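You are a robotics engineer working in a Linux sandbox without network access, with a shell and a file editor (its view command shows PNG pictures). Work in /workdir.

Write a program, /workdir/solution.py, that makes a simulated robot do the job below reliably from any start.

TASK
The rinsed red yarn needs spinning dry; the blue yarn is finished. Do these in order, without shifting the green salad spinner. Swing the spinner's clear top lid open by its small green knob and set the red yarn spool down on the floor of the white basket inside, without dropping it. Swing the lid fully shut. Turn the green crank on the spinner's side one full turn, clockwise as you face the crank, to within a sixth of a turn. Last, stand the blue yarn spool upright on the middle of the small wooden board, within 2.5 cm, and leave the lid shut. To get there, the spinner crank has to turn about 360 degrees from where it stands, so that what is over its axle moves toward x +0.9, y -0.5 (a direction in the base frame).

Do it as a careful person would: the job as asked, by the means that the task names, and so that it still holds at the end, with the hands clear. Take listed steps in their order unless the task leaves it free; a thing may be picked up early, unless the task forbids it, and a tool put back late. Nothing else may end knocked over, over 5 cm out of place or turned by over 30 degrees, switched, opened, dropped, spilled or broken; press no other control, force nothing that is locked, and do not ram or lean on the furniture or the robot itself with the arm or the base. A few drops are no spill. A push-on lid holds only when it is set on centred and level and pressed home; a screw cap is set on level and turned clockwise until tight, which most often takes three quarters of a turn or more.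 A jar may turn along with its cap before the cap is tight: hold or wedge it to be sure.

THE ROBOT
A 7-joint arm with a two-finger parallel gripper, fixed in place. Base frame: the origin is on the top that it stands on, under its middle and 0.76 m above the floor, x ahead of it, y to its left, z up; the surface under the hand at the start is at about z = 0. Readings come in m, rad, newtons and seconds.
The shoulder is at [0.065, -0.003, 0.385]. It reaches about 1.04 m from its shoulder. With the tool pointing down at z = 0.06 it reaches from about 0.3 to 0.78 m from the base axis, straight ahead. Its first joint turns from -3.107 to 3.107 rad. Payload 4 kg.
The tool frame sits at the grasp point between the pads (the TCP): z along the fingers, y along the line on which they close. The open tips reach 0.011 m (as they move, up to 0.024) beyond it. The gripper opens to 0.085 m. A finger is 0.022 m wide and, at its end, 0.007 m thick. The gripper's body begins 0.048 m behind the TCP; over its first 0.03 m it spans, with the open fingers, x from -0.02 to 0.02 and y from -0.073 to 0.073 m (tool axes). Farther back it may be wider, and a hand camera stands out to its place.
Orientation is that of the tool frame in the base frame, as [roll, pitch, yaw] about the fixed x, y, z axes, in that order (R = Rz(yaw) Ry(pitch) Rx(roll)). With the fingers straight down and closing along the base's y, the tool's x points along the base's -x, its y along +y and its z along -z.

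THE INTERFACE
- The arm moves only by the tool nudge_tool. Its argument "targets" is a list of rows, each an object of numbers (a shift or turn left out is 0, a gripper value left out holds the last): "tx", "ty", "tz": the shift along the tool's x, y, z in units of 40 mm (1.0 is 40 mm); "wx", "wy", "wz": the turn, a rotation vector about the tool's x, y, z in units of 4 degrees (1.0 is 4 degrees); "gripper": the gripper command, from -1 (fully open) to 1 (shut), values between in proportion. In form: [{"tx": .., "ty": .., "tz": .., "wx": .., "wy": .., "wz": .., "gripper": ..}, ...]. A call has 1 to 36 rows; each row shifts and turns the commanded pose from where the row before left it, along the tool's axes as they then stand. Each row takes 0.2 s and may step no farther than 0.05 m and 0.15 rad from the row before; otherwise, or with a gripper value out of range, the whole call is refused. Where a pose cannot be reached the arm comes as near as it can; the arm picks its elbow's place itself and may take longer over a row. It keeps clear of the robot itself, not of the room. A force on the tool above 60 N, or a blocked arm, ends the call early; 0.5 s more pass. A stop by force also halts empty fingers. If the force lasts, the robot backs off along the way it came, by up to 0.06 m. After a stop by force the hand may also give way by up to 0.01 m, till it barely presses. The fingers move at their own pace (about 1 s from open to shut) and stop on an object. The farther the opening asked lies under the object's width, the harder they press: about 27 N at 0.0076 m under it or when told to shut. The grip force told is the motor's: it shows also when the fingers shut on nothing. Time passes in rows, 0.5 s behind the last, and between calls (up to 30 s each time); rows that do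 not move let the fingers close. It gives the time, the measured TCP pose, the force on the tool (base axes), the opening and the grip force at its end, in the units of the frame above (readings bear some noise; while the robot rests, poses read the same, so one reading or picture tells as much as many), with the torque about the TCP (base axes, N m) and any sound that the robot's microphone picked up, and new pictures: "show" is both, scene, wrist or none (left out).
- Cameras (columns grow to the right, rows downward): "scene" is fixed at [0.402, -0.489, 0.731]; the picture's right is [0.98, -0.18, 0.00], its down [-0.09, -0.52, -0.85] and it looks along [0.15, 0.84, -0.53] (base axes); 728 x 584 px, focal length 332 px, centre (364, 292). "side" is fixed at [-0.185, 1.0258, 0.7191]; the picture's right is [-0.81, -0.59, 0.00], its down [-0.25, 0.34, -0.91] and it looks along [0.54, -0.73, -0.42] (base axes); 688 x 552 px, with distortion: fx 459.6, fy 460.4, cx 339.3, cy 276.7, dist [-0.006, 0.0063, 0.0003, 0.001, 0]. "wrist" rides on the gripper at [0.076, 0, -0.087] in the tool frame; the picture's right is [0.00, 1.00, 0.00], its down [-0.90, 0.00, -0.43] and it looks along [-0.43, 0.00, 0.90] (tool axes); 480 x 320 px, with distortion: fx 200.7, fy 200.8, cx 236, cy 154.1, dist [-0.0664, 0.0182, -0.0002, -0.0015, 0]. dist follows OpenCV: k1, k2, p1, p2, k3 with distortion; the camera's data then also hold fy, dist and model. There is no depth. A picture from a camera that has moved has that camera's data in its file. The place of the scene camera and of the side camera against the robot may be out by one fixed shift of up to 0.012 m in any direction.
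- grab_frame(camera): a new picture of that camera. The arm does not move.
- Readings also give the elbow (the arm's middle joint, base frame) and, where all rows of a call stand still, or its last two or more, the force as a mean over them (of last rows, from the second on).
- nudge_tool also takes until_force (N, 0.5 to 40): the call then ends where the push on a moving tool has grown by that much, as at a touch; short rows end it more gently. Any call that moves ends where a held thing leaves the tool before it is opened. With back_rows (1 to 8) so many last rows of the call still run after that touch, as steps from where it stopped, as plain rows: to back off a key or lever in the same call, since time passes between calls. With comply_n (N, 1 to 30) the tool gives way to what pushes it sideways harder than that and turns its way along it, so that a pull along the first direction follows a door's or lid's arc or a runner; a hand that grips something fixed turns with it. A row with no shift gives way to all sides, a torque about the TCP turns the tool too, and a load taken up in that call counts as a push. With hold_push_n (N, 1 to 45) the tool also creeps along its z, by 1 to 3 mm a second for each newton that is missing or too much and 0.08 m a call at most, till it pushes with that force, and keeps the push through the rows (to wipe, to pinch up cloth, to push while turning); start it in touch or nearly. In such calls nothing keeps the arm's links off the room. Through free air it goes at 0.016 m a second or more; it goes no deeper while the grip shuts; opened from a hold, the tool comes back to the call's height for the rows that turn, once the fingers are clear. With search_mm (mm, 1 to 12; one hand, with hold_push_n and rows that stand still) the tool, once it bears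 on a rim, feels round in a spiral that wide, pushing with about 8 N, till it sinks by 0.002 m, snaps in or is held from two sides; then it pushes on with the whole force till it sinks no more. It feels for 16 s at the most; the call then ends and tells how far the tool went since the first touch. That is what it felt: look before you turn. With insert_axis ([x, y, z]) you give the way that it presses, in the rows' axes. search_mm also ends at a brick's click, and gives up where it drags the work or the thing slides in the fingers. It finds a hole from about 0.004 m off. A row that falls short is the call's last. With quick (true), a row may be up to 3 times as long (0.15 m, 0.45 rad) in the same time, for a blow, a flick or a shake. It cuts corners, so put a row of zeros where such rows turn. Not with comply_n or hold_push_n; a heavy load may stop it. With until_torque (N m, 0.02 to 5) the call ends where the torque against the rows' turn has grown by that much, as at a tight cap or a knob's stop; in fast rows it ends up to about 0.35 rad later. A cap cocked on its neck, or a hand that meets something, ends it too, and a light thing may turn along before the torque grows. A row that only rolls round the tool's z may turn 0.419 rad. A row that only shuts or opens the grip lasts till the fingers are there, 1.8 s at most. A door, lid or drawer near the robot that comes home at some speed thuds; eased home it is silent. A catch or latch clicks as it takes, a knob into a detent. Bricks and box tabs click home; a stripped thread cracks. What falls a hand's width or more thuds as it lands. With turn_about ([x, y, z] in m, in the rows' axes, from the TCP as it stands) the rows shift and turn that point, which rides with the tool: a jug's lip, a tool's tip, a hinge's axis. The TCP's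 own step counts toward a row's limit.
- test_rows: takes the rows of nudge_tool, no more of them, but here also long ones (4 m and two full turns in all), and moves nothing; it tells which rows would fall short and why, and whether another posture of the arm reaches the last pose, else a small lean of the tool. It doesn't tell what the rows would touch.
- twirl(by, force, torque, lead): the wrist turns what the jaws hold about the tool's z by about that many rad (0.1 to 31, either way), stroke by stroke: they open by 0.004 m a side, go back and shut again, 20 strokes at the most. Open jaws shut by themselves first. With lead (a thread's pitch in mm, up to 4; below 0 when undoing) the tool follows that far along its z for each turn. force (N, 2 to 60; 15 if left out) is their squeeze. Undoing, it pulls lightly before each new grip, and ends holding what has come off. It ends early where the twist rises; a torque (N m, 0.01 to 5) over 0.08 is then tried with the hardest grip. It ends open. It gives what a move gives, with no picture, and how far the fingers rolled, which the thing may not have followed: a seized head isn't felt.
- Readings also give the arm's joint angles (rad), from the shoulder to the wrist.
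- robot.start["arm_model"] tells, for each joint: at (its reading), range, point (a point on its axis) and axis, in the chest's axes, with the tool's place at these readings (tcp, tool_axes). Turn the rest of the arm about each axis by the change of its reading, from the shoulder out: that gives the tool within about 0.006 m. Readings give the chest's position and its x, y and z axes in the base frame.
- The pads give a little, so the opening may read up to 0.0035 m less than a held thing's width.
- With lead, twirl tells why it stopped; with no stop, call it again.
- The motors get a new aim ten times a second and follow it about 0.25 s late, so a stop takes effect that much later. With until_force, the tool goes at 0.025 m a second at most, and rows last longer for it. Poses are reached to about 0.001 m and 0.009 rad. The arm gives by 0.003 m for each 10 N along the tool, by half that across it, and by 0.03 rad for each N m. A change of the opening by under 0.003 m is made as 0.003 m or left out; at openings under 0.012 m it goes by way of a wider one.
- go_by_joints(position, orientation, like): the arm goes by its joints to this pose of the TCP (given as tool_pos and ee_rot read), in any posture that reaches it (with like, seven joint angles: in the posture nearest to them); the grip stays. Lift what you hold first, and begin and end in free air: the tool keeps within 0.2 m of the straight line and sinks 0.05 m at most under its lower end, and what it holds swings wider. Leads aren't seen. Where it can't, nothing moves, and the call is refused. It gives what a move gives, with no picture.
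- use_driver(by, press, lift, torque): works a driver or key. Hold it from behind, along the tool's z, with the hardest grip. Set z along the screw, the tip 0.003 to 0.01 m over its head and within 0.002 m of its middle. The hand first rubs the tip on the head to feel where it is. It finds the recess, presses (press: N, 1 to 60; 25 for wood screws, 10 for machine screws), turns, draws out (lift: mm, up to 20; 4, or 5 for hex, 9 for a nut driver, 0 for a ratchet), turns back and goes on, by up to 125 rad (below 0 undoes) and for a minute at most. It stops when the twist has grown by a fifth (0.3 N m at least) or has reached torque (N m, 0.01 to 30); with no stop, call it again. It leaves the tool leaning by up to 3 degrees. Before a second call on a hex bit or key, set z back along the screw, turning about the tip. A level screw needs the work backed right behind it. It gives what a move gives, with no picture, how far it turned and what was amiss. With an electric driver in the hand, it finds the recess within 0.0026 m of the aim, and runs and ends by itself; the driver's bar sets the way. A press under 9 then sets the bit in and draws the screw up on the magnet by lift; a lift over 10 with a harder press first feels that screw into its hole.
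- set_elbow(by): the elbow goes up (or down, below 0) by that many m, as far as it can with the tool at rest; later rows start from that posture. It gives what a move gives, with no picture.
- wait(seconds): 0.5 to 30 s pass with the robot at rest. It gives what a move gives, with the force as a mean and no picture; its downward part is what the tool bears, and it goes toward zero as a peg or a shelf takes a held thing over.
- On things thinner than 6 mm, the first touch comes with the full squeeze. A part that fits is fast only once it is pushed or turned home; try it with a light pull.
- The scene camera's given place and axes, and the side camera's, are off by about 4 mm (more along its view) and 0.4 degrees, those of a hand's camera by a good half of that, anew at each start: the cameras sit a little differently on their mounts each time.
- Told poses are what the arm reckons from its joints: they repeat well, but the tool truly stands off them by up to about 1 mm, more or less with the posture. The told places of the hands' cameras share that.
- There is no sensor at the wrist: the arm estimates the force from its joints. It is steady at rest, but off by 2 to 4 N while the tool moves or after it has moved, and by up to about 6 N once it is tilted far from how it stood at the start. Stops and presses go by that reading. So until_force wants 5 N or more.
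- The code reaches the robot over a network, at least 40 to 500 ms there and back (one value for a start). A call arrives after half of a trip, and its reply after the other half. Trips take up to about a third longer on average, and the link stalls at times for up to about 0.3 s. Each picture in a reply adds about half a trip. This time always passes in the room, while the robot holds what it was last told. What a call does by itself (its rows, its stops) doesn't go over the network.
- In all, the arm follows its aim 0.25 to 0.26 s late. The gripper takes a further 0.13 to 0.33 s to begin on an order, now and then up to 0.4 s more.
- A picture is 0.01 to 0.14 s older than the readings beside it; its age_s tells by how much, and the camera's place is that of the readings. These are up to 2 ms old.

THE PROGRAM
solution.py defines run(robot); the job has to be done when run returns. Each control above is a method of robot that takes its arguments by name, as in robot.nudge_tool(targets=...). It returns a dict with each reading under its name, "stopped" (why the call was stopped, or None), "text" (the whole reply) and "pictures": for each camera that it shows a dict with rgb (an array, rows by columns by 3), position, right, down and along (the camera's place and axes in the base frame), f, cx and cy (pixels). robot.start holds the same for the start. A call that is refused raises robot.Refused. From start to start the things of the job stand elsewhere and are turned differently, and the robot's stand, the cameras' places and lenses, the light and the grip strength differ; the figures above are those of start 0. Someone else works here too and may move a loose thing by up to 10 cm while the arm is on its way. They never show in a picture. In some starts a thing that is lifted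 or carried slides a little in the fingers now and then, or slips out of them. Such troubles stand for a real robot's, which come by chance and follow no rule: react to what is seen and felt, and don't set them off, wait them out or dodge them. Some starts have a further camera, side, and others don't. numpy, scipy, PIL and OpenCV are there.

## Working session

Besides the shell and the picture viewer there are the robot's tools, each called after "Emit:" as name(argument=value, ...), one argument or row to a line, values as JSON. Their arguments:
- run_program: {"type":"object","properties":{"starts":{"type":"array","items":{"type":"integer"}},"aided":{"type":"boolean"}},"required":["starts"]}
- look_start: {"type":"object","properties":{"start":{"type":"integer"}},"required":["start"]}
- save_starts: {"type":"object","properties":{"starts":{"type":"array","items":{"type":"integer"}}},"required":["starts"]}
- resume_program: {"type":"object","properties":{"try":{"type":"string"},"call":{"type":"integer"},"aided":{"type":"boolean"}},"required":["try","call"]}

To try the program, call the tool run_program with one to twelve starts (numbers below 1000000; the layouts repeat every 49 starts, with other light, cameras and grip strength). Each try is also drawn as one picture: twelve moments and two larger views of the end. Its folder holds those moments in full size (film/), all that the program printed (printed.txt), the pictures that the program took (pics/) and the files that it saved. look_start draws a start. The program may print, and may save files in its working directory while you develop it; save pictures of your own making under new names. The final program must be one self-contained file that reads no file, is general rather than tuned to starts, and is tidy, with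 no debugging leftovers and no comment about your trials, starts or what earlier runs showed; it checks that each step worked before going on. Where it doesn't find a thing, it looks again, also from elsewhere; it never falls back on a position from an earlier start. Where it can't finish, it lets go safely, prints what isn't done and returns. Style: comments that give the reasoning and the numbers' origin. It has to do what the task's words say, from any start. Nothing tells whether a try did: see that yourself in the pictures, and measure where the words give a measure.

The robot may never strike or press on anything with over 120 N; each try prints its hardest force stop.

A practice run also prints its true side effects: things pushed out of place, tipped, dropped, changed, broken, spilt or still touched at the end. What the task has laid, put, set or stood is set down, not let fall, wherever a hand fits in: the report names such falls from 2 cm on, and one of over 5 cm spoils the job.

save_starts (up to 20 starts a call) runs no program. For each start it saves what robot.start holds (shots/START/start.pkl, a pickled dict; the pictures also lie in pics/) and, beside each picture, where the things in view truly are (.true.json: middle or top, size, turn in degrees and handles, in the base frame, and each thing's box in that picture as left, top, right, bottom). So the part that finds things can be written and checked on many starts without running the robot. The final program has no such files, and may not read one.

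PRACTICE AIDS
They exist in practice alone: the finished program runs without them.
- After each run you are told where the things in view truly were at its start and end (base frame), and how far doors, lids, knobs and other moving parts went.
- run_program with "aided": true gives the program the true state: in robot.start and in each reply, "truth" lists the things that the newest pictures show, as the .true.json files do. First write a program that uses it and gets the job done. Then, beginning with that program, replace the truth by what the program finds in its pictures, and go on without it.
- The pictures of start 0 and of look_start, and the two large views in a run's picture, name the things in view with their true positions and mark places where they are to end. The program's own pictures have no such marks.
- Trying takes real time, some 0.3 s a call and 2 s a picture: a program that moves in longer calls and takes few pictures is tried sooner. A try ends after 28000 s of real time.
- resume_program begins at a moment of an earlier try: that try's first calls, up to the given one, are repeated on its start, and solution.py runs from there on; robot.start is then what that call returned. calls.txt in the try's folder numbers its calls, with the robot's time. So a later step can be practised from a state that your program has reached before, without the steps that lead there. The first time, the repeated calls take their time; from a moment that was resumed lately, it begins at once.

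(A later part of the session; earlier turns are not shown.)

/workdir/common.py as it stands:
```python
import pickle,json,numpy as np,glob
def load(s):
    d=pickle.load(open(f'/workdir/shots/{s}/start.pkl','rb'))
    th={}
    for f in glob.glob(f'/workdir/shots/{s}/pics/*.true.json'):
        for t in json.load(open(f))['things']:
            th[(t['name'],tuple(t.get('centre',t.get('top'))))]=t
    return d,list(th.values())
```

View /workdir/pics/crop.png

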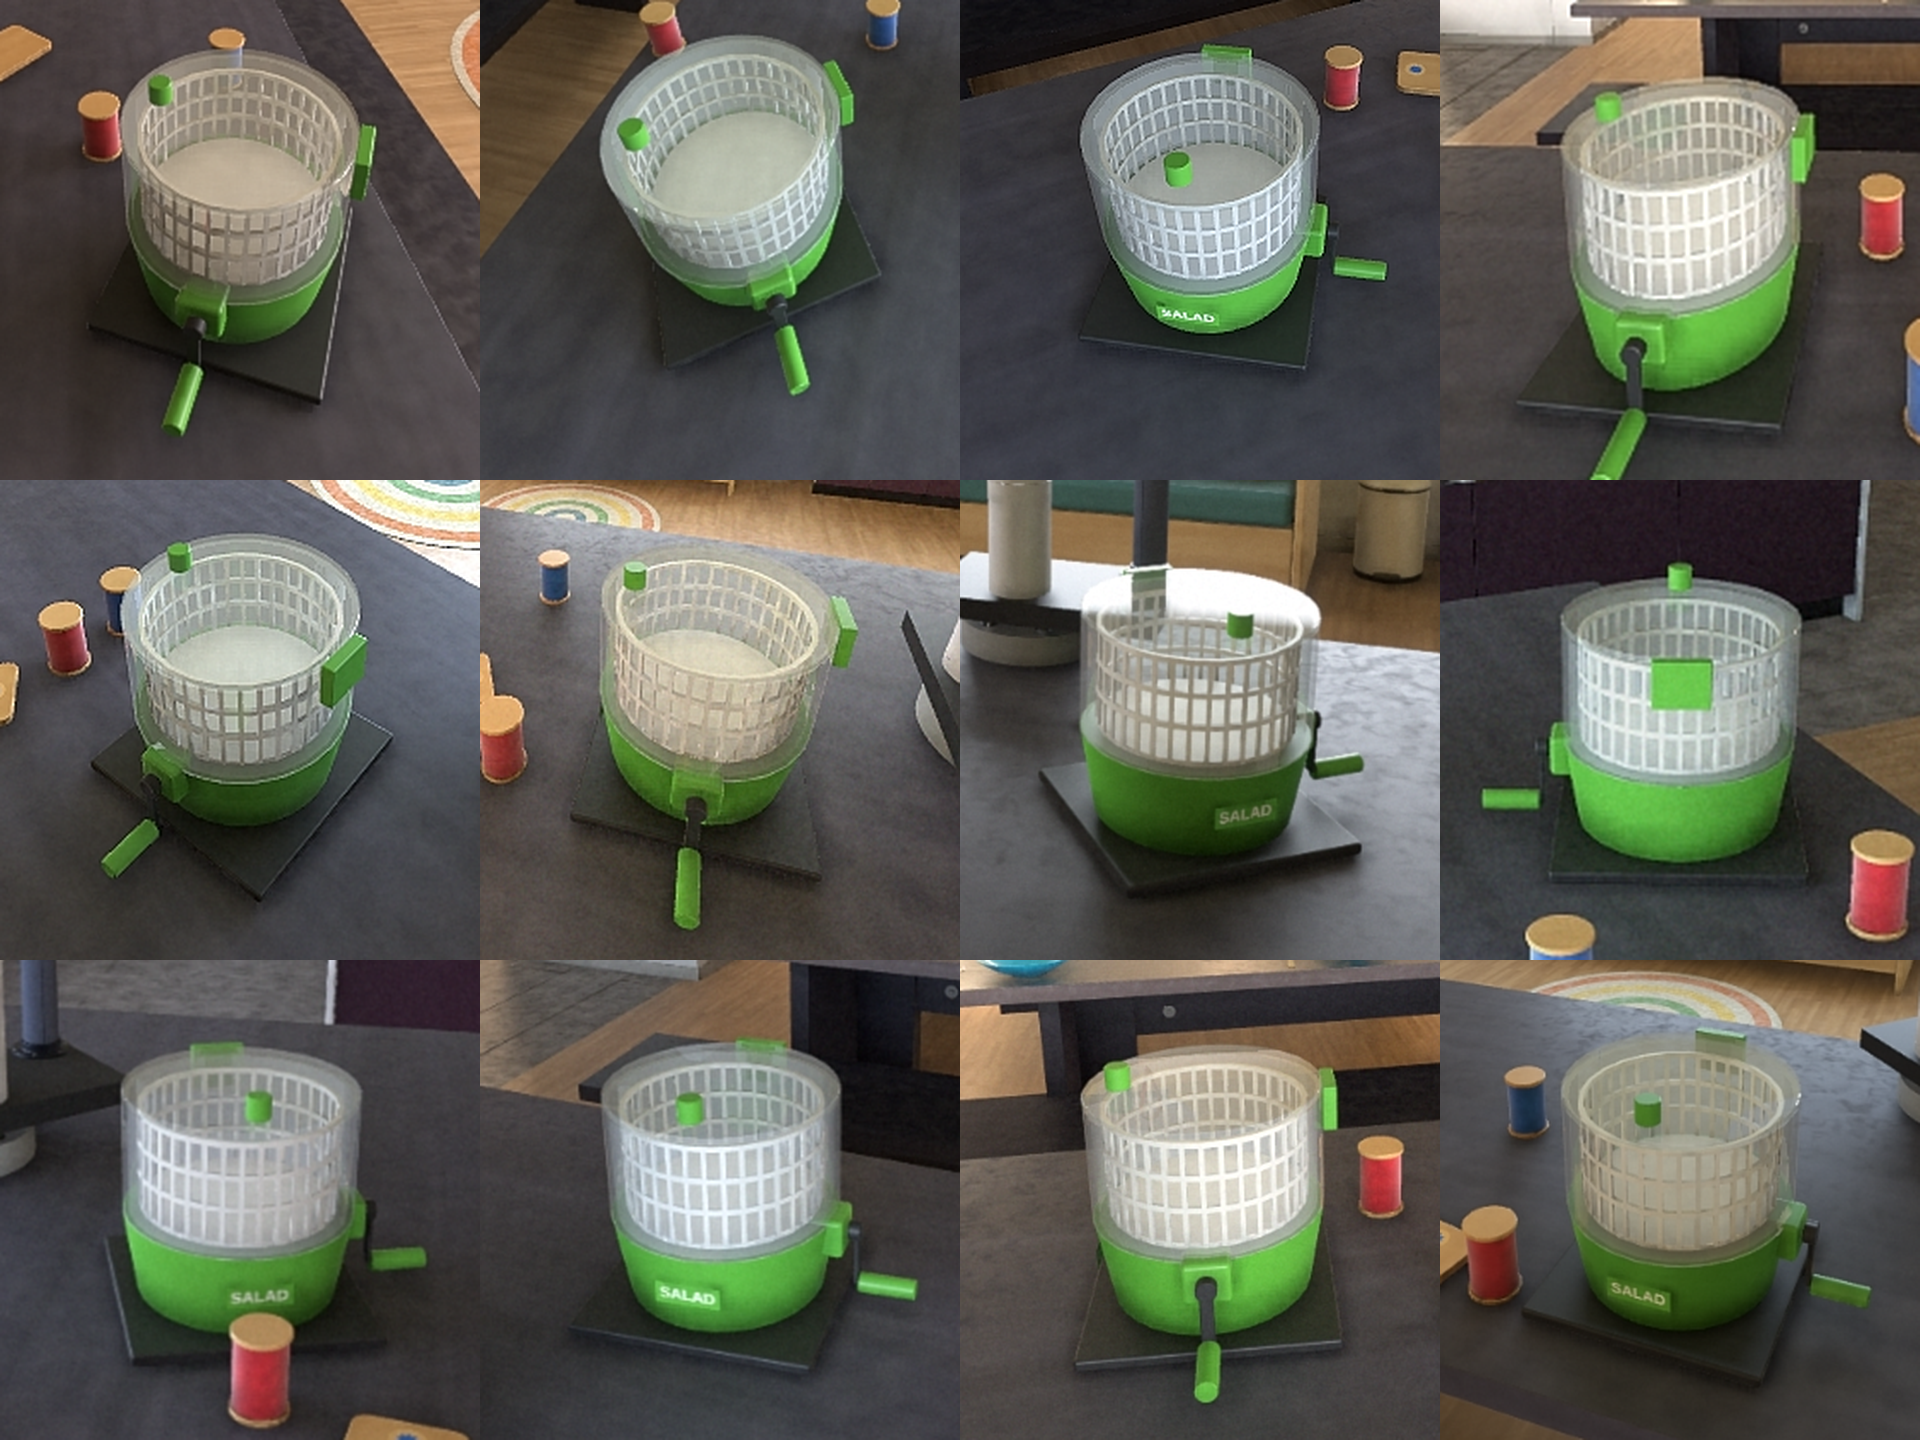

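View /workdir/pics/wr.png

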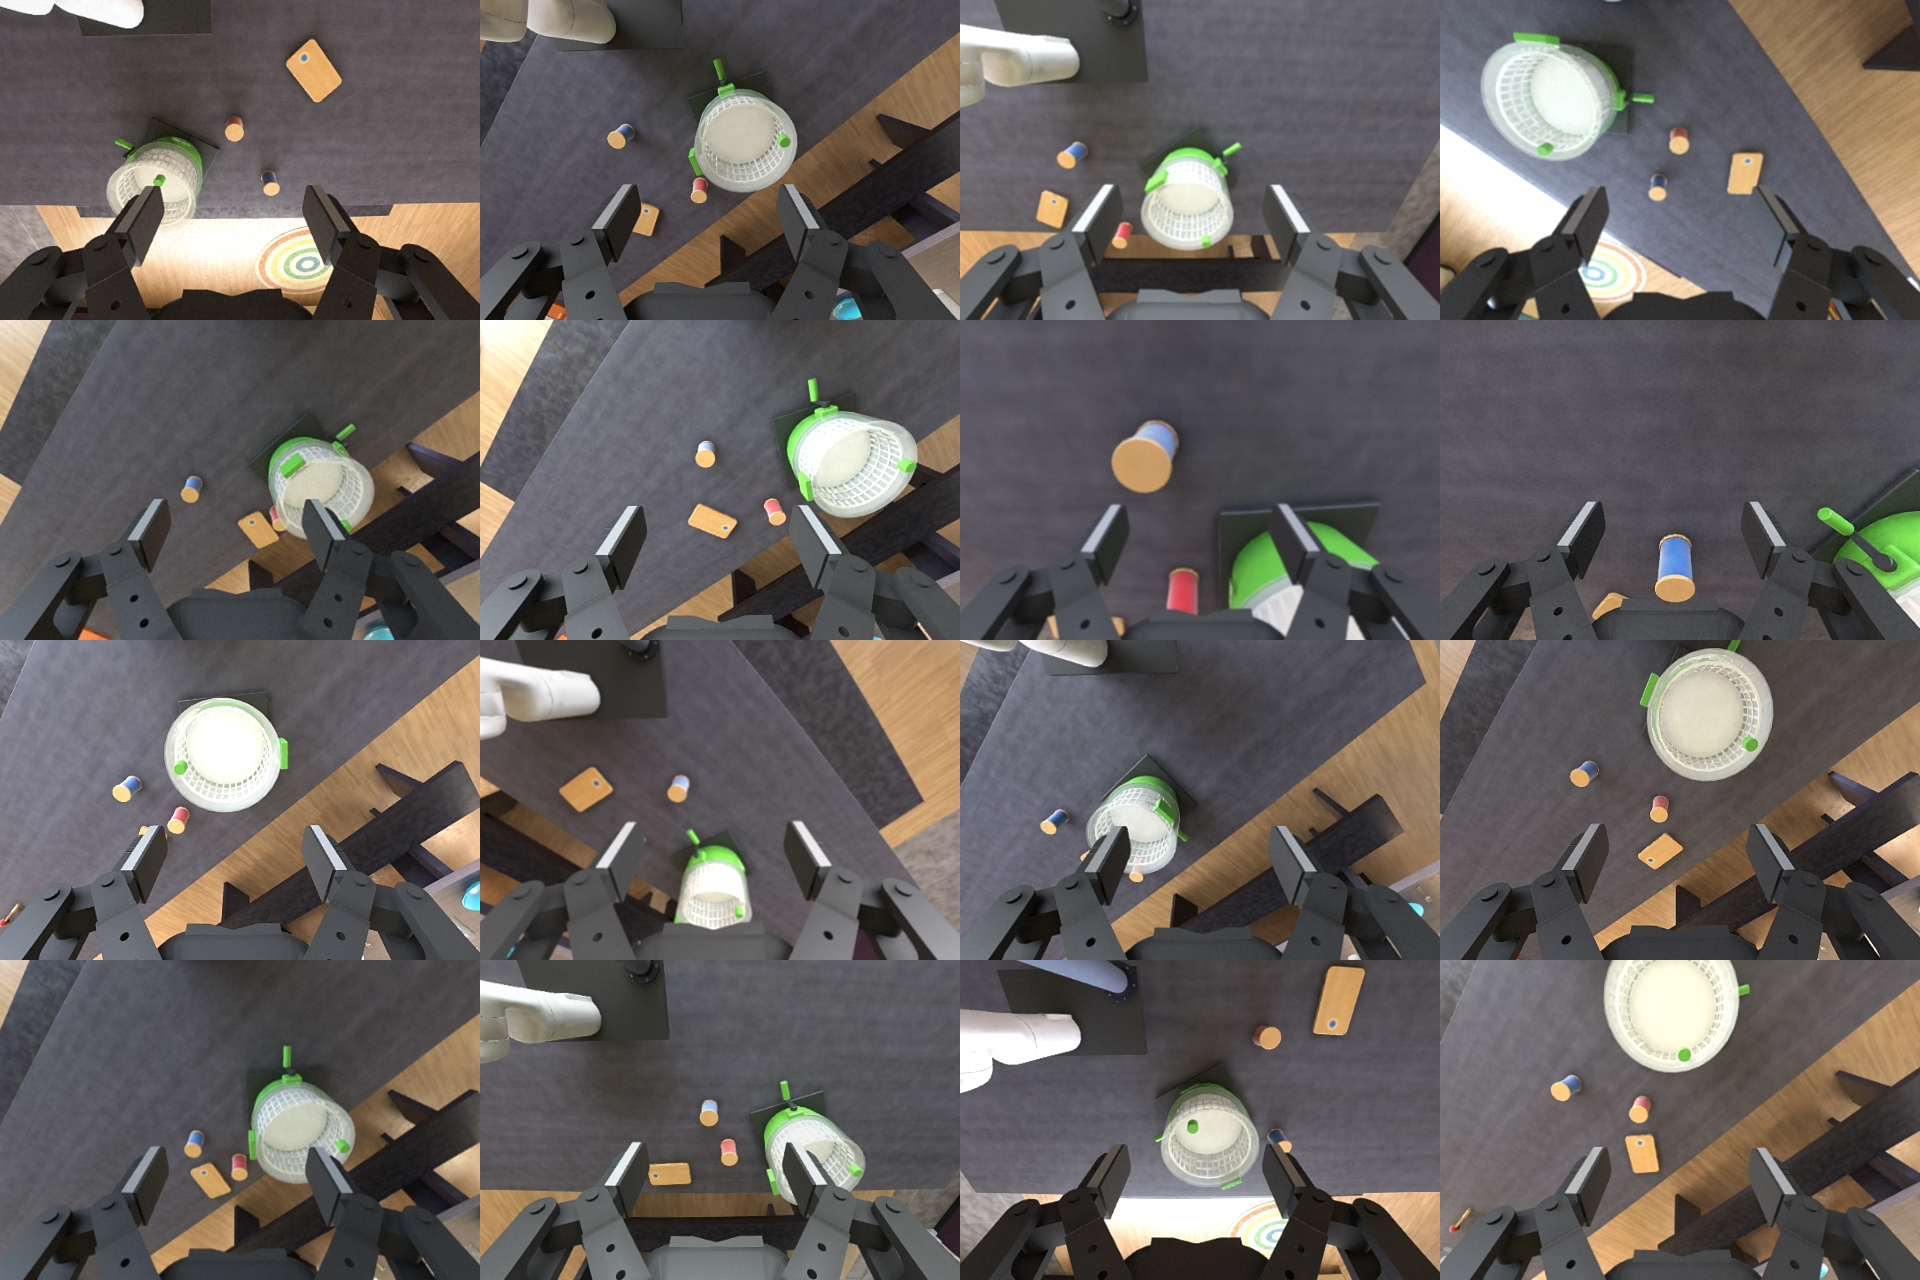

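```bash
cd /workdir; cat >> common.py <<'E'
def proj(cam,P):
    P=np.atleast_2d(P)-cam['position']
    z=P@cam['along']; x=P@cam['right']/z; y=P@cam['down']/z
    if 'dist' in cam:
        k1,k2,p1,p2,k3=cam['dist']; r2=x*x+y*y; k=1+k1*r2+k2*r2**2+k3*r2**3
        x,y=x*k+2*p1*x*y+p2*(r2+2*x*x),y*k+p1*(r2+2*y*y)+2*p2*x*y
    return np.stack([cam['cx']+cam['f']*x,cam['cy']+cam.get('fy',cam['f'])*y],1)
E
python3 - <<'E'
from common import *
from PIL import Image
import cv2
ims=[]
for s,c in [(9,'scene'),(24,'scene'),(14,'scene'),(20,'scene'),(13,'scene'),(33,'scene')]:
    d,th=load(s); cam=d['pictures'][c]; p=np.array(d['tool_pos'])
    img=cam['rgb']; k=4
    big=cv2.resize(img,None,fx=k,fy=k,interpolation=cv2.INTER_CUBIC)
    big=(255*(big/255.)**.7).astype(np.uint8)
    for x in np.arange(-.12,.121,.02):
        for z in np.arange(0,.33,.02):
            u=(proj(cam,p+[-x,0,z])[0]+.5)*k
            cv2.circle(big,tuple(int(v) for v in u),2,(255,0,0) if abs(x)<1e-6 or abs(round(z*50)%5)==0 else (0,255,255),-1)
    u=proj(cam,p+[0,0,.12])[0]*k; h=int(cam['f']*.17/((p+[0,0,.12]-cam['position'])@cam['along'])*k)
    ims.append(Image.fromarray(big).crop((int(u[0]-h),int(u[1]-h),int(u[0]+h),int(u[1]+h))).resize((620,620)))
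W=Image.new('RGB',(1860,1240))
for i,im in enumerate(ims): W.paste(im,((i%3)*620,(i//3)*620))
W.save('pics/crop.png')
for s in range(36):
    d,th=load(s); cam=d['pictures']['wrist']
    from scipy.spatial.transform import Rotation as R
    Rm=R.from_euler('xyz',d['ee_rot']).as_matrix()
    print(s,np.round(Rm.T@(cam['position']-d['tool_pos']),4),np.round(Rm.T@cam['along'],3),cam['f'],cam['cx'],cam['cy'],cam['dist'][:2],np.round(d['arm_model']['point'][0],4), d['arm_model']['range'][3])
E
```

```text
0 [ 0.0762  0.0009 -0.0864] [-0.431  0.001  0.902] 200.7 236.0 154.1 [-0.0664  0.0182] [ 0.06    0.     -0.1283] [0.03491, 2.53073]
1 [ 0.0769 -0.0008 -0.0862] [-0.43  -0.     0.903] 200.7 236.0 154.1 [-0.0664  0.0182] [ 0.06    0.     -0.1283] [0.03491, 2.53073]
2 [ 0.0769  0.0005 -0.0858] [-0.431 -0.002  0.902] 200.7 236.0 154.1 [-0.0664  0.0182] [ 0.06    0.     -0.1283] [0.03491, 2.53073]
3 [ 0.075  -0.0008 -0.0861] [-0.429  0.001  0.903] 200.7 236.0 154.1 [-0.0664  0.0182] [ 0.06    0.     -0.1283] [0.03491, 2.53073]
4 [ 0.0765  0.0005 -0.0862] [-0.43  -0.     0.903] 200.7 236.0 154.1 [-0.0664  0.0182] [ 0.06    0.     -0.1283] [0.03491, 2.53073]
5 [ 0.0743 -0.0005 -0.0864] [-0.431 -0.002  0.902] 200.7 236.0 154.1 [-0.0664  0.0182] [ 0.06    0.     -0.1283] [0.03491, 2.53073]
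6 [ 0.0757 -0.001  -0.0864] [-0.429 -0.001  0.903] 200.7 236.0 154.1 [-0.0664  0.0182] [ 0.06    0.     -0.1283] [0.03491, 2.53073]
7 [ 0.0767  0.0008 -0.0863] [-0.432 -0.     0.902] 200.7 236.0 154.1 [-0.0664  0.0182] [ 0.06    0.     -0.1283] [0.03491, 2.53073]
8 [ 0.0757 -0.0014 -0.0862] [-0.43   0.     0.903] 200.7 236.0 154.1 [-0.0664  0.0182] [ 0.06    0.     -0.1283] [0.03491, 2.53073]
9 [ 0.0748  0.0006 -0.0865] [-0.43  -0.001  0.903] 200.7 236.0 154.1 [-0.0664  0.0182] [ 0.06    0.     -0.1283] [0.03491, 2.53073]
10 [ 0.0755 -0.0012 -0.086 ] [-0.43   0.001  0.903] 200.7 236.0 154.1 [-0.0664  0.0182] [ 0.06    0.     -0.1283] [0.03491, 2.53073]
11 [ 0.0756  0.0009 -0.0865] [-0.43   0.     0.903] 200.7 236.0 154.1 [-0.0664  0.0182] [ 0.06    0.     -0.1283] [0.03491, 2.53073]
12 [ 0.0763 -0.0003 -0.0866] [-0.43  -0.001  0.903] 200.7 236.0 154.1 [-0.0664  0.0182] [ 0.06    0.     -0.1283] [0.03491, 2.53073]
13 [ 0.0752  0.0007 -0.0866] [-0.432 -0.     0.902] 200.7 236.0 154.1 [-0.0664  0.0182] [ 0.06    0.     -0.1283] [0.03491, 2.53073]
14 [ 0.0752 -0.0016 -0.0861] [-0.431 -0.001  0.902] 200.7 236.0 154.1 [-0.0664  0.0182] [ 0.06    0.     -0.1283] [0.03491, 2.53073]
15 [ 0.0767 -0.0001 -0.0862] [-0.43  -0.     0.903] 200.7 236.0 154.1 [-0.0664  0.0182] [ 0.06    0.     -0.1283] [0.03491, 2.53073]
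16 [ 0.0764 -0.0011 -0.0861] [-0.429 -0.001  0.903] 200.7 236.0 154.1 [-0.0664  0.0182] [ 0.06    0.     -0.1283] [0.03491, 2.53073]
17 [ 0.0769 -0.0003 -0.086 ] [-0.43  -0.001  0.903] 200.7 236.0 154.1 [-0.0664  0.0182] [ 0.06    0.     -0.1283] [0.03491, 2.53073]
18 [ 0.0752  0.0007 -0.0863] [-0.431 -0.001  0.902] 200.7 236.0 154.1 [-0.0664  0.0182] [ 0.06    0.     -0.1283] [0.03491, 2.53073]
19 [ 0.0765 -0.0002 -0.0864] [-0.429  0.001  0.903] 200.7 236.0 154.1 [-0.0664  0.0182] [ 0.06    0.     -0.1283] [0.03491, 2.53073]
20 [ 0.0771 -0.0002 -0.0861] [-0.429 -0.     0.903] 200.7 236.0 154.1 [-0.0664  0.0182] [ 0.06    0.     -0.1283] [0.03491, 2.53073]
21 [ 0.0757  0.0015 -0.0862] [-0.43   0.     0.903] 200.7 236.0 154.1 [-0.0664  0.0182] [ 0.06    0.     -0.1283] [0.03491, 2.53073]
22 [ 0.0747  0.0007 -0.0862] [-0.43  -0.002  0.903] 200.7 236.0 154.1 [-0.0664  0.0182] [ 0.06    0.     -0.1283] [0.03491, 2.53073]
23 [ 0.0744 -0.     -0.0861] [-0.431  0.003  0.903] 200.7 236.0 154.1 [-0.0664  0.0182] [ 0.06    0.     -0.1283] [0.03491, 2.53073]
24 [ 0.0747 -0.0006 -0.0864] [-0.429 -0.002  0.903] 200.7 236.0 154.1 [-0.0664  0.0182] [ 0.06    0.     -0.1283] [0.03491, 2.53073]
25 [ 0.0758 -0.0009 -0.0862] [-0.43   0.001  0.903] 200.7 236.0 154.1 [-0.0664  0.0182] [ 0.06    0.     -0.1283] [0.03491, 2.53073]
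26 [ 0.0751 -0.0011 -0.0863] [-0.431 -0.001  0.902] 200.7 236.0 154.1 [-0.0664  0.0182] [ 0.06    0.     -0.1283] [0.03491, 2.53073]
27 [ 0.0749 -0.0003 -0.0867] [-0.429 -0.001  0.903] 200.7 236.0 154.1 [-0.0664  0.0182] [ 0.06    0.     -0.1283] [0.03491, 2.53073]
28 [ 0.075   0.0011 -0.0862] [-0.431 -0.001  0.903] 200.7 236.0 154.1 [-0.0664  0.0182] [ 0.06    0.     -0.1283] [0.03491, 2.53073]
29 [ 0.0746 -0.0007 -0.0863] [-0.43  -0.001  0.903] 200.7 236.0 154.1 [-0.0664  0.0182] [ 0.06    0.     -0.1283] [0.03491, 2.53073]
30 [ 0.0763 -0.0009 -0.0863] [-0.429  0.001  0.903] 200.7 236.0 154.1 [-0.0664  0.0182] [ 0.06    0.     -0.1283] [0.03491, 2.53073]
31 [ 0.075   0.0008 -0.0864] [-0.43   0.001  0.903] 200.7 236.0 154.1 [-0.0664  0.0182] [ 0.06    0.     -0.1283] [0.03491, 2.53073]
32 [ 0.075  -0.0009 -0.0863] [-0.431  0.001  0.902] 200.7 236.0 154.1 [-0.0664  0.0182] [ 0.06    0.     -0.1283] [0.03491, 2.53073]
33 [ 0.0766  0.0008 -0.0865] [-0.432 -0.002  0.902] 200.7 236.0 154.1 [-0.0664  0.0182] [ 0.06    0.     -0.1283] [0.03491, 2.53073]
34 [ 0.0759 -0.0012 -0.0862] [-0.43   0.001  0.903] 200.7 236.0 154.1 [-0.0664  0.0182] [ 0.06    0.     -0.1283] [0.03491, 2.53073]
35 [ 0.0768 -0.0005 -0.0865] [-0.429 -0.001  0.903] 200.7 236.0 154.1 [-0.0664  0.0182] [ 0.06    0.     -0.1283] [0.03491, 2.53073]
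```

View /workdir/pics/crop.png

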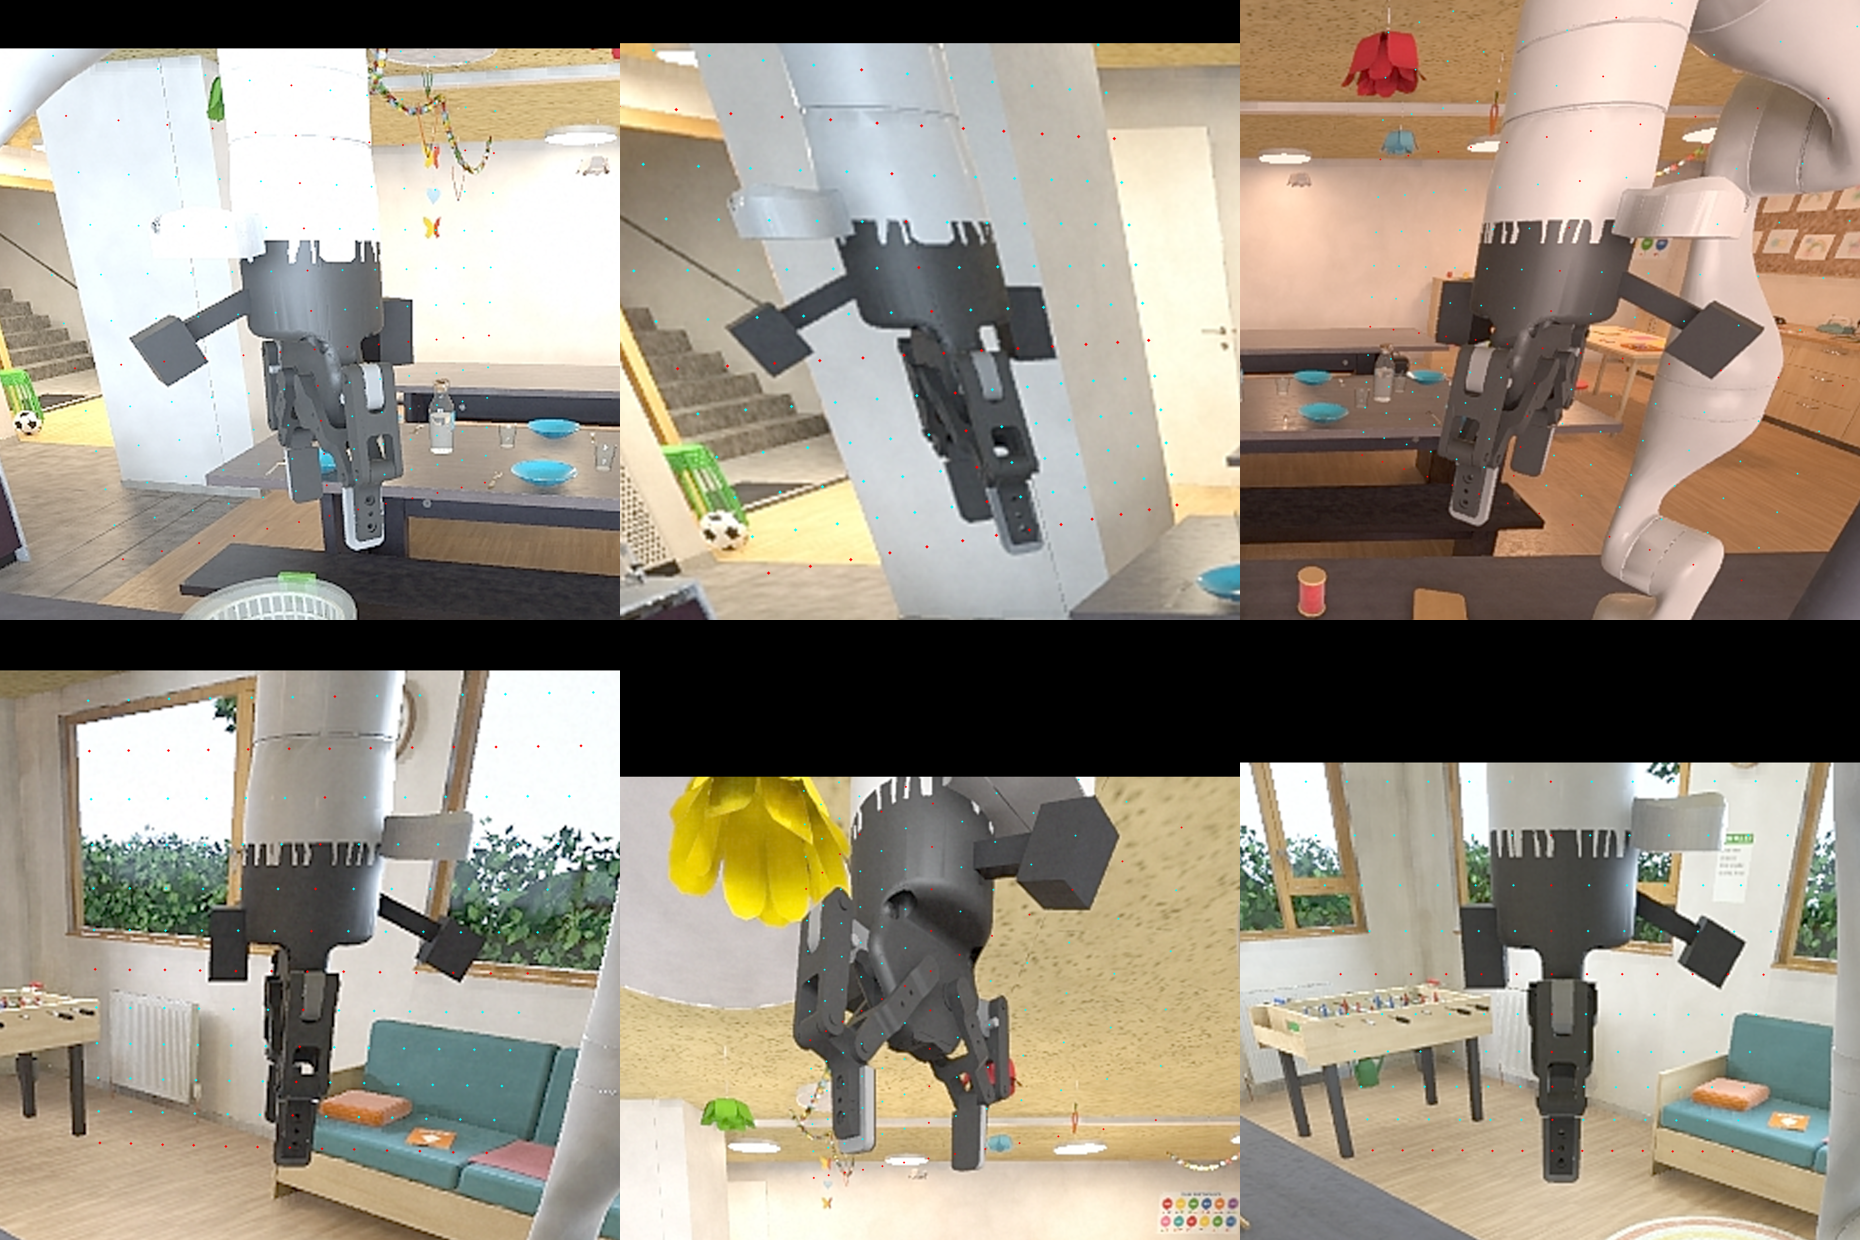

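```bash
cd /workdir; cat >> common.py <<'E'
def ortho(cam,z,x0,x1,y0,y1,res):
    import cv2
    X,Y=np.meshgrid(np.arange(x0,x1,res),np.arange(y1,y0,-res))
    uv=proj(cam,np.stack([X.ravel(),Y.ravel(),np.full(X.size,z)],1)).astype(np.float32)
    return cv2.remap(cam['rgb'],uv[:,0].reshape(X.shape),uv[:,1].reshape(X.shape),cv2.INTER_CUBIC)
E
python3 - <<'E'
from common import *
from PIL import Image
import cv2
ims=[]
for s,c in [(2,'scene'),(0,'side'),(2,'wrist'),(23,'scene'),(29,'scene'),(6,'scene'),(5,'scene'),(33,'scene')]:
    d,th=load(s); cam=d['pictures'][c]
    im=ortho(cam,.1,-.24,.24,-.25,.45,.001); im=(255*(im/255.)**.55).astype(np.uint8)
    for x in np.arange(-.2,.21,.05):
        for y in np.arange(-.2,.45,.05):
            cv2.circle(im,(int((x+.24)*1000),int((.45-y)*1000)),2,(255,0,0) if abs(x)<1e-6 or abs(y)<1e-6 else (0,255,255),-1)
    ims.append(im[:700,:480])
Image.fromarray(np.vstack([np.hstack(ims[:4]),np.hstack(ims[4:])])).save('pics/crop.png')
E
```

```text
(no output)
```

View /workdir/pics/crop.png

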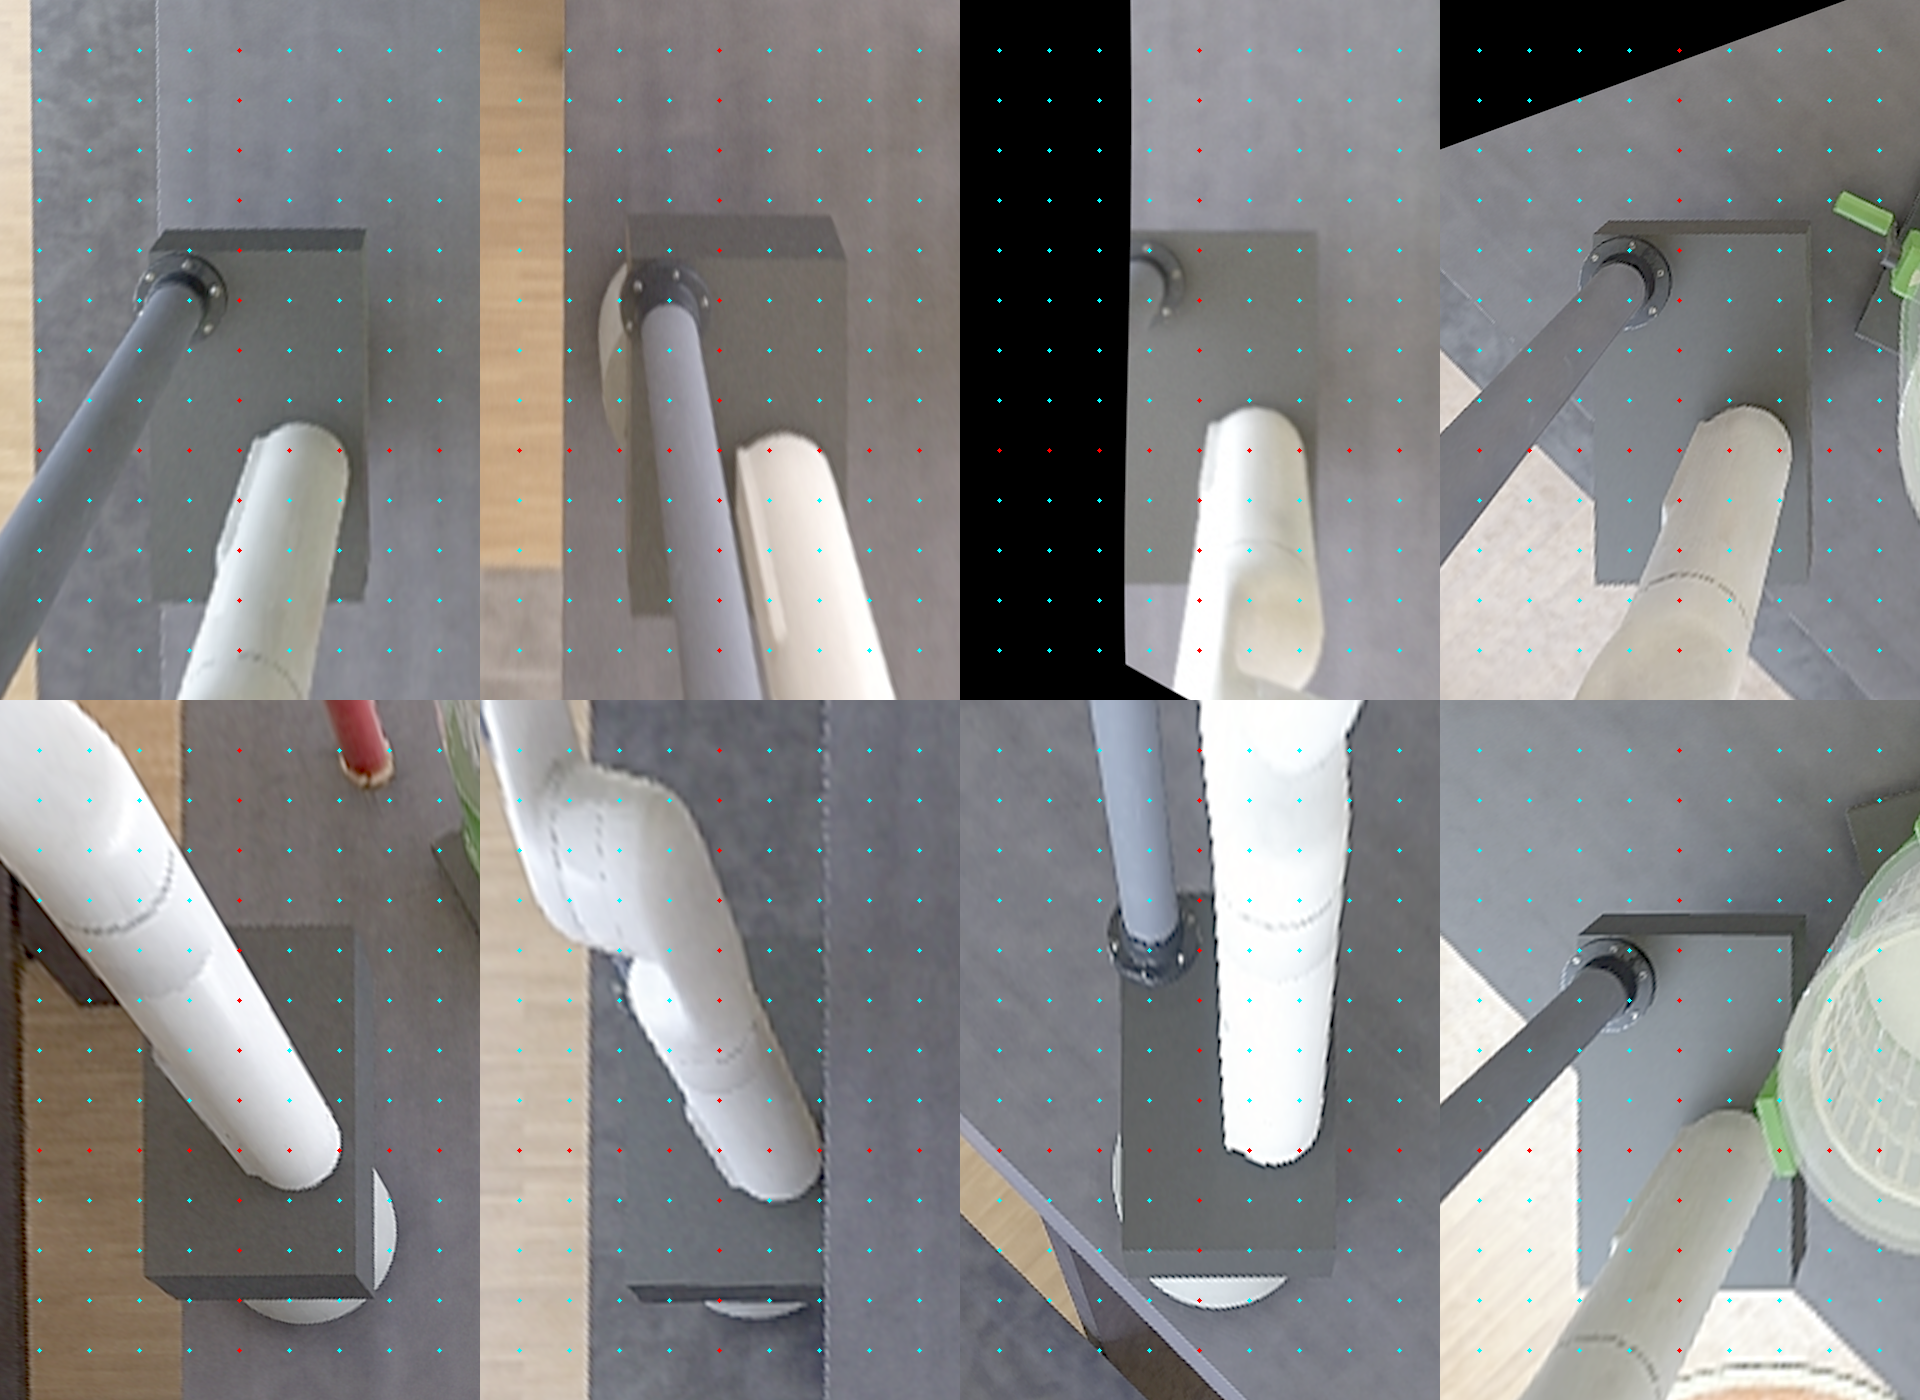

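```bash
mkdir -p /workdir/dev; cd /workdir; cat > dev/base0.py <<'E'
import numpy as np, pickle
from scipy.spatial.transform import Rotation as Rot
np.set_printoptions(precision=4,suppress=True,linewidth=200)
UP=np.array([0,0,1.])
def unit(v): v=np.asarray(v,float); return v/np.linalg.norm(v)
def rot(axis,a): return Rot.from_rotvec(unit(axis)*a).as_matrix()
def frame(z,y):
    z=unit(z); y=unit(y-z*(z@y)); return np.stack([np.cross(y,z),y,z],1)
class H:
    def __init__(s,robot):
        s.r=robot; s.take(robot.start); s.g=-1; s.truth=robot.start.get('truth')
    def take(s,d):
        s.d=d; s.p=np.array(d['tool_pos']); s.R=Rot.from_euler('xyz',d['ee_rot']).as_matrix(); s.q=np.array(d['joint angles'])
        return d
    def log(s,tag,goal=None):
        d=s.d
        e=''
        if goal is not None: e='err %s rot %.3f'%((s.p-goal[0])*1000,Rot.from_matrix(goal[1].T@s.R).magnitude())
        print(tag,'t',d['t'],'p',s.p,e,'F',d['ft_force'],'T',d['wrist_torque'],'op',d['opening'],d['finger_force'],'q',s.q,'stop',d['stopped'])
        extra=[l for l in d['text'].split('\n') if l.split(':')[0] not in ('t','tool_pos','ee_rot','ft_force','wrist_torque','opening','finger_force','joint angles','elbow','chest position','chest axes')]
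        if extra: print('   ',extra)
    def rows(s,way,step=.03,turn=.1):
        p,R=s.p,s.R; rows=[]
        for p1,R1 in way:
            w=Rot.from_matrix(R.T@R1).as_rotvec()
            n=max(1,int(np.ceil(max(np.linalg.norm(p1-p)/step,np.linalg.norm(w)/turn))))
            for i in range(n):
                t=R.T@((p1-p)/n) if i==0 else Rc.T@((p1-p)/n)
                Rc=R@Rot.from_rotvec(w*(i+1)/n).as_matrix()
                rows.append(dict(zip(('tx','ty','tz','wx','wy','wz'),map(float,np.r_[t/.04,np.degrees(w/n)/4]))))
            p,R=p1,R1
        return rows
    def go(s,way,tag='go',step=.03,turn=.1,**k):
        rows=s.rows(way,step,turn)
        for i in range(0,len(rows),36):
            s.take(s.r.nudge_tool(targets=rows[i:i+36],**(k if i+36>=len(rows) else {a:b for a,b in k.items() if a!='show'})))
            if s.d['stopped']: break
        s.log(tag,way[-1]); return s.d
    def grip(s,w,**k):
        s.take(s.r.nudge_tool(targets=[{'gripper':float(np.clip(1-2*w/.085,-1,1))}],**k)); s.log('grip %.3f'%w); return s.d
    def thing(s,name):
        return [t for t in s.d['truth'] if t['name']==name]
def spinner(th):
    lid=[t for t in th if t['name']=='spinner lid'][0]
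    X=-unit(lid['axis']); Y=np.cross(UP,X)
    kn=np.array(lid['handles'][0]); pv=np.array(lid['pivot'])
    if abs(lid['now'])<1:
        Y=unit((pv-kn)*[1,1,0]); X=np.cross(Y,UP)
    c=pv-.1355*Y-.244*UP
    return c,X,Y
E
cat > dev/e1.py <<'E'
def run(robot):
    h=H(robot); print(robot.start['truth'])
    c,X,Y=spinner(robot.start['truth'])
    pv=c+.1355*Y+.244*UP; kn=c-.089*Y+.262*UP
    # closing along X; choose sign
    opts=[frame(-UP,X),frame(-UP,-X)]
    R=[R for R in opts if R[:,0]@Y<0][0]
    print(robot.test_rows(targets=h.rows([(kn+.15*UP,R)],1,1))['text'])
    h.go([(kn+.15*UP,R)],show='both')
    h.go([(kn+.07*UP,R)],show='wrist')
    h.grip(.05)
    h.go([(kn+.012*UP,R)],step=.015,show='both')
    h.grip(.015,show='both')
    g=kn+.012*UP
    def arc(a0,a1): 
        return [(pv+rot(-X,a)@(g-pv),rot(-X,a)@R) for a in np.radians(np.linspace(a0,a1,int(abs(a1-a0)/3)+1)[1:])]
    for a in (0,10,20):
        h.go(arc(a,a+10),show='scene'); print(h.thing('spinner lid'))
    h.go(arc(30,45),show='both');print(h.thing('spinner lid'))
    h.grip(.05,show='scene');print(h.thing('spinner lid'))
    h.take(robot.wait(seconds=3)); h.grip(.05,show='both');print(h.thing('spinner lid'))
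E
cat dev/base0.py dev/e1.py > solution.py
```

```text
(no output)
```

Emit:
run_program(
  starts=[7],
  aided=true,
)

```text
start 7: the program ran to its end; ended at 28 s after 13 calls; force stops 0; side effects: none; picture: runs/003_start7/film.png
truly, at the start (base frame, m): spinner lid middle [0.443, 0.219, 0.246], turned to -0.0 degrees (shut 0.0, open 95.0); yarn spool middle [0.656, 0.099, 0.045], turned -69.0 degrees; spinner basket top [0.442, 0.221, 0.119], turned 31.0 degrees; spinner crank middle [0.591, 0.312, 0.045], turned to -0.0 degrees (shut 0.0, open 360.0); yarn spool middle [0.464, -0.181, 0.045], turned 124.0 degrees; breakfast board middle [0.735, -0.109, 0.006], turned -29.0 degrees
truly, at the end (base frame, m): spinner lid middle [0.443, 0.219, 0.246], turned to -0.0 degrees (shut 0.0, open 95.0); yarn spool middle [0.656, 0.099, 0.045], turned -69.0 degrees; spinner basket top [0.442, 0.222, 0.119], turned 32.0 degrees; spinner crank middle [0.59, 0.313, 0.045], turned to 0.0 degrees (shut 0.0, open 360.0); yarn spool middle [0.464, -0.181, 0.045], turned 124.0 degrees; breakfast board middle [0.735, -0.109, 0.006], turned -29.0 degrees; spinner basket middle [0.442, 0.222, 0.146], turned to 0.0 degrees (shut 0.0, open 360.0); salad spinner middle [0.443, 0.225, 0.125], turned 32.0 degrees
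truly, parts that move: spinner lid turns from 0 (shut) to 95 (open) degrees: -0 at the start, -0 to 45 on the way, -0 at the end; spinner crank turns from 0 (shut) to 360 (open) degrees: -0 at the start, -0 to -0 on the way, 0 at the end; spinner basket turns from 0 (shut) to 360 (open) degrees: -0 at the start, -0 to -0 on the way, 0 at the end; spinner basket turns from 0 (shut) to 360 (open) degrees: 0 at the start, 0 to 0 on the way, 0 at the end
xis': [-0.85, -0.52, 0.0], 'pivot': [0.372, 0.336, 0.244], 'now': 10.0, 'shut_open': [0.0, 95.0]}]
go t 16.3 p [0.4766 0.1646 0.3495] err [ 0.5128 -0.4107  0.5257] rot 0.003 F [0.5, -3.2, -1.0] T [-0.16, 0.1, -0.25] op 0.0259 30.4 q [ 0.689  0.384  0.11   1.632  0.337  1.164 -1.747] stop None
    ["joints allow a turn about the tool's z of: [2.618, -5.585]"]
[{'name': 'spinner lid', 'centre': [0.439, 0.226, 0.293], 'handles': [[0.479, 0.162, 0.339]], 'moves': 'turns', 'axis': [-0.85, -0.52, 0.0], 'pivot': [0.372, 0.336, 0.244], 'now': 20.1, 'shut_open': [0.0, 95.0]}]
go t 18.0 p [0.4657 0.1831 0.383 ] err [ 0.7539 -0.0385  0.7692] rot 0.005 F [0.7, -3.4, 0.2] T [-0.13, -0.26, 0.19] op 0.0259 31.0 q [ 0.853  0.393  0.127  1.578  0.482  1.307 -1.915] stop None
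    ["joints allow a turn about the tool's z of: [1.222, -5.411]"]
[{'name': 'spinner lid', 'centre': [0.434, 0.235, 0.315], 'handles': [[0.469, 0.178, 0.373]], 'moves': 'turns', 'axis': [-0.85, -0.52, 0.0], 'pivot': [0.372, 0.336, 0.244], 'now': 30.1, 'shut_open': [0.0, 95.0]}]
go t 20.3 p [0.4433 0.2187 0.4244] err [ 0.2878 -0.1276  0.4413] rot 0.002 F [2.5, -1.1, 2.0] T [-0.3, -0.3, -0.02] op 0.0259 30.8 q [ 1.077  0.476  0.145  1.473  0.651  1.552 -2.091] stop None
    ["joints allow a turn about the tool's z of: [1.047, -5.411]"]
[{'name': 'spinner lid', 'centre': [0.422, 0.254, 0.343], 'handles': [[0.448, 0.212, 0.416]], 'moves': 'turns', 'axis': [-0.85, -0.52, 0.0], 'pivot': [0.371, 0.337, 0.244], 'now': 45.0, 'shut_open': [0.0, 95.0]}]
grip 0.050 t 22.3 p [0.4418 0.2198 0.4232]  F [-0.3, -0.3, -0.5] T [-0.15, -0.17, 0.02] op 0.0506 0.0 q [ 1.077  0.476  0.141  1.473  0.646  1.552 -2.086] stop None
    ['mean force: [0.49, -0.49, 0.69]', "joints allow a turn about the tool's z of: [1.047, -5.411]", 'heard: thud']
[{'name': 'spinner lid', 'centre': [0.443, 0.219, 0.246], 'handles': [[0.489, 0.145, 0.262]], 'moves': 'turns', 'axis': [-0.85, -0.52, 0.0], 'pivot': [0.371, 0.337, 0.244], 'now': -0.0, 'shut_open': [0.0, 95.0]}]
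grip 0.050 t 27.4 p [0.4418 0.2197 0.4231]  F [-0.3, -0.2, -0.4] T [-0.16, -0.17, 0.01] op 0.0506 0.0 q [ 1.077  0.478  0.141  1.473  0.646  1.552 -2.086] stop None
    ['mean force: [-0.32, -0.25, -0.45]', "joints allow a turn about the tool's z of: [1.047, -5.411]"]
[{'name': 'spinner lid', 'centre': [0.443, 0.219, 0.246], 'handles': [[0.489, 0.145, 0.262]], 'moves': 'turns', 'axis': [-0.85, -0.52, 0.0], 'pivot': [0.371, 0.337, 0.244], 'now': -0.0, 'shut_open': [0.0, 95.0]}]
```

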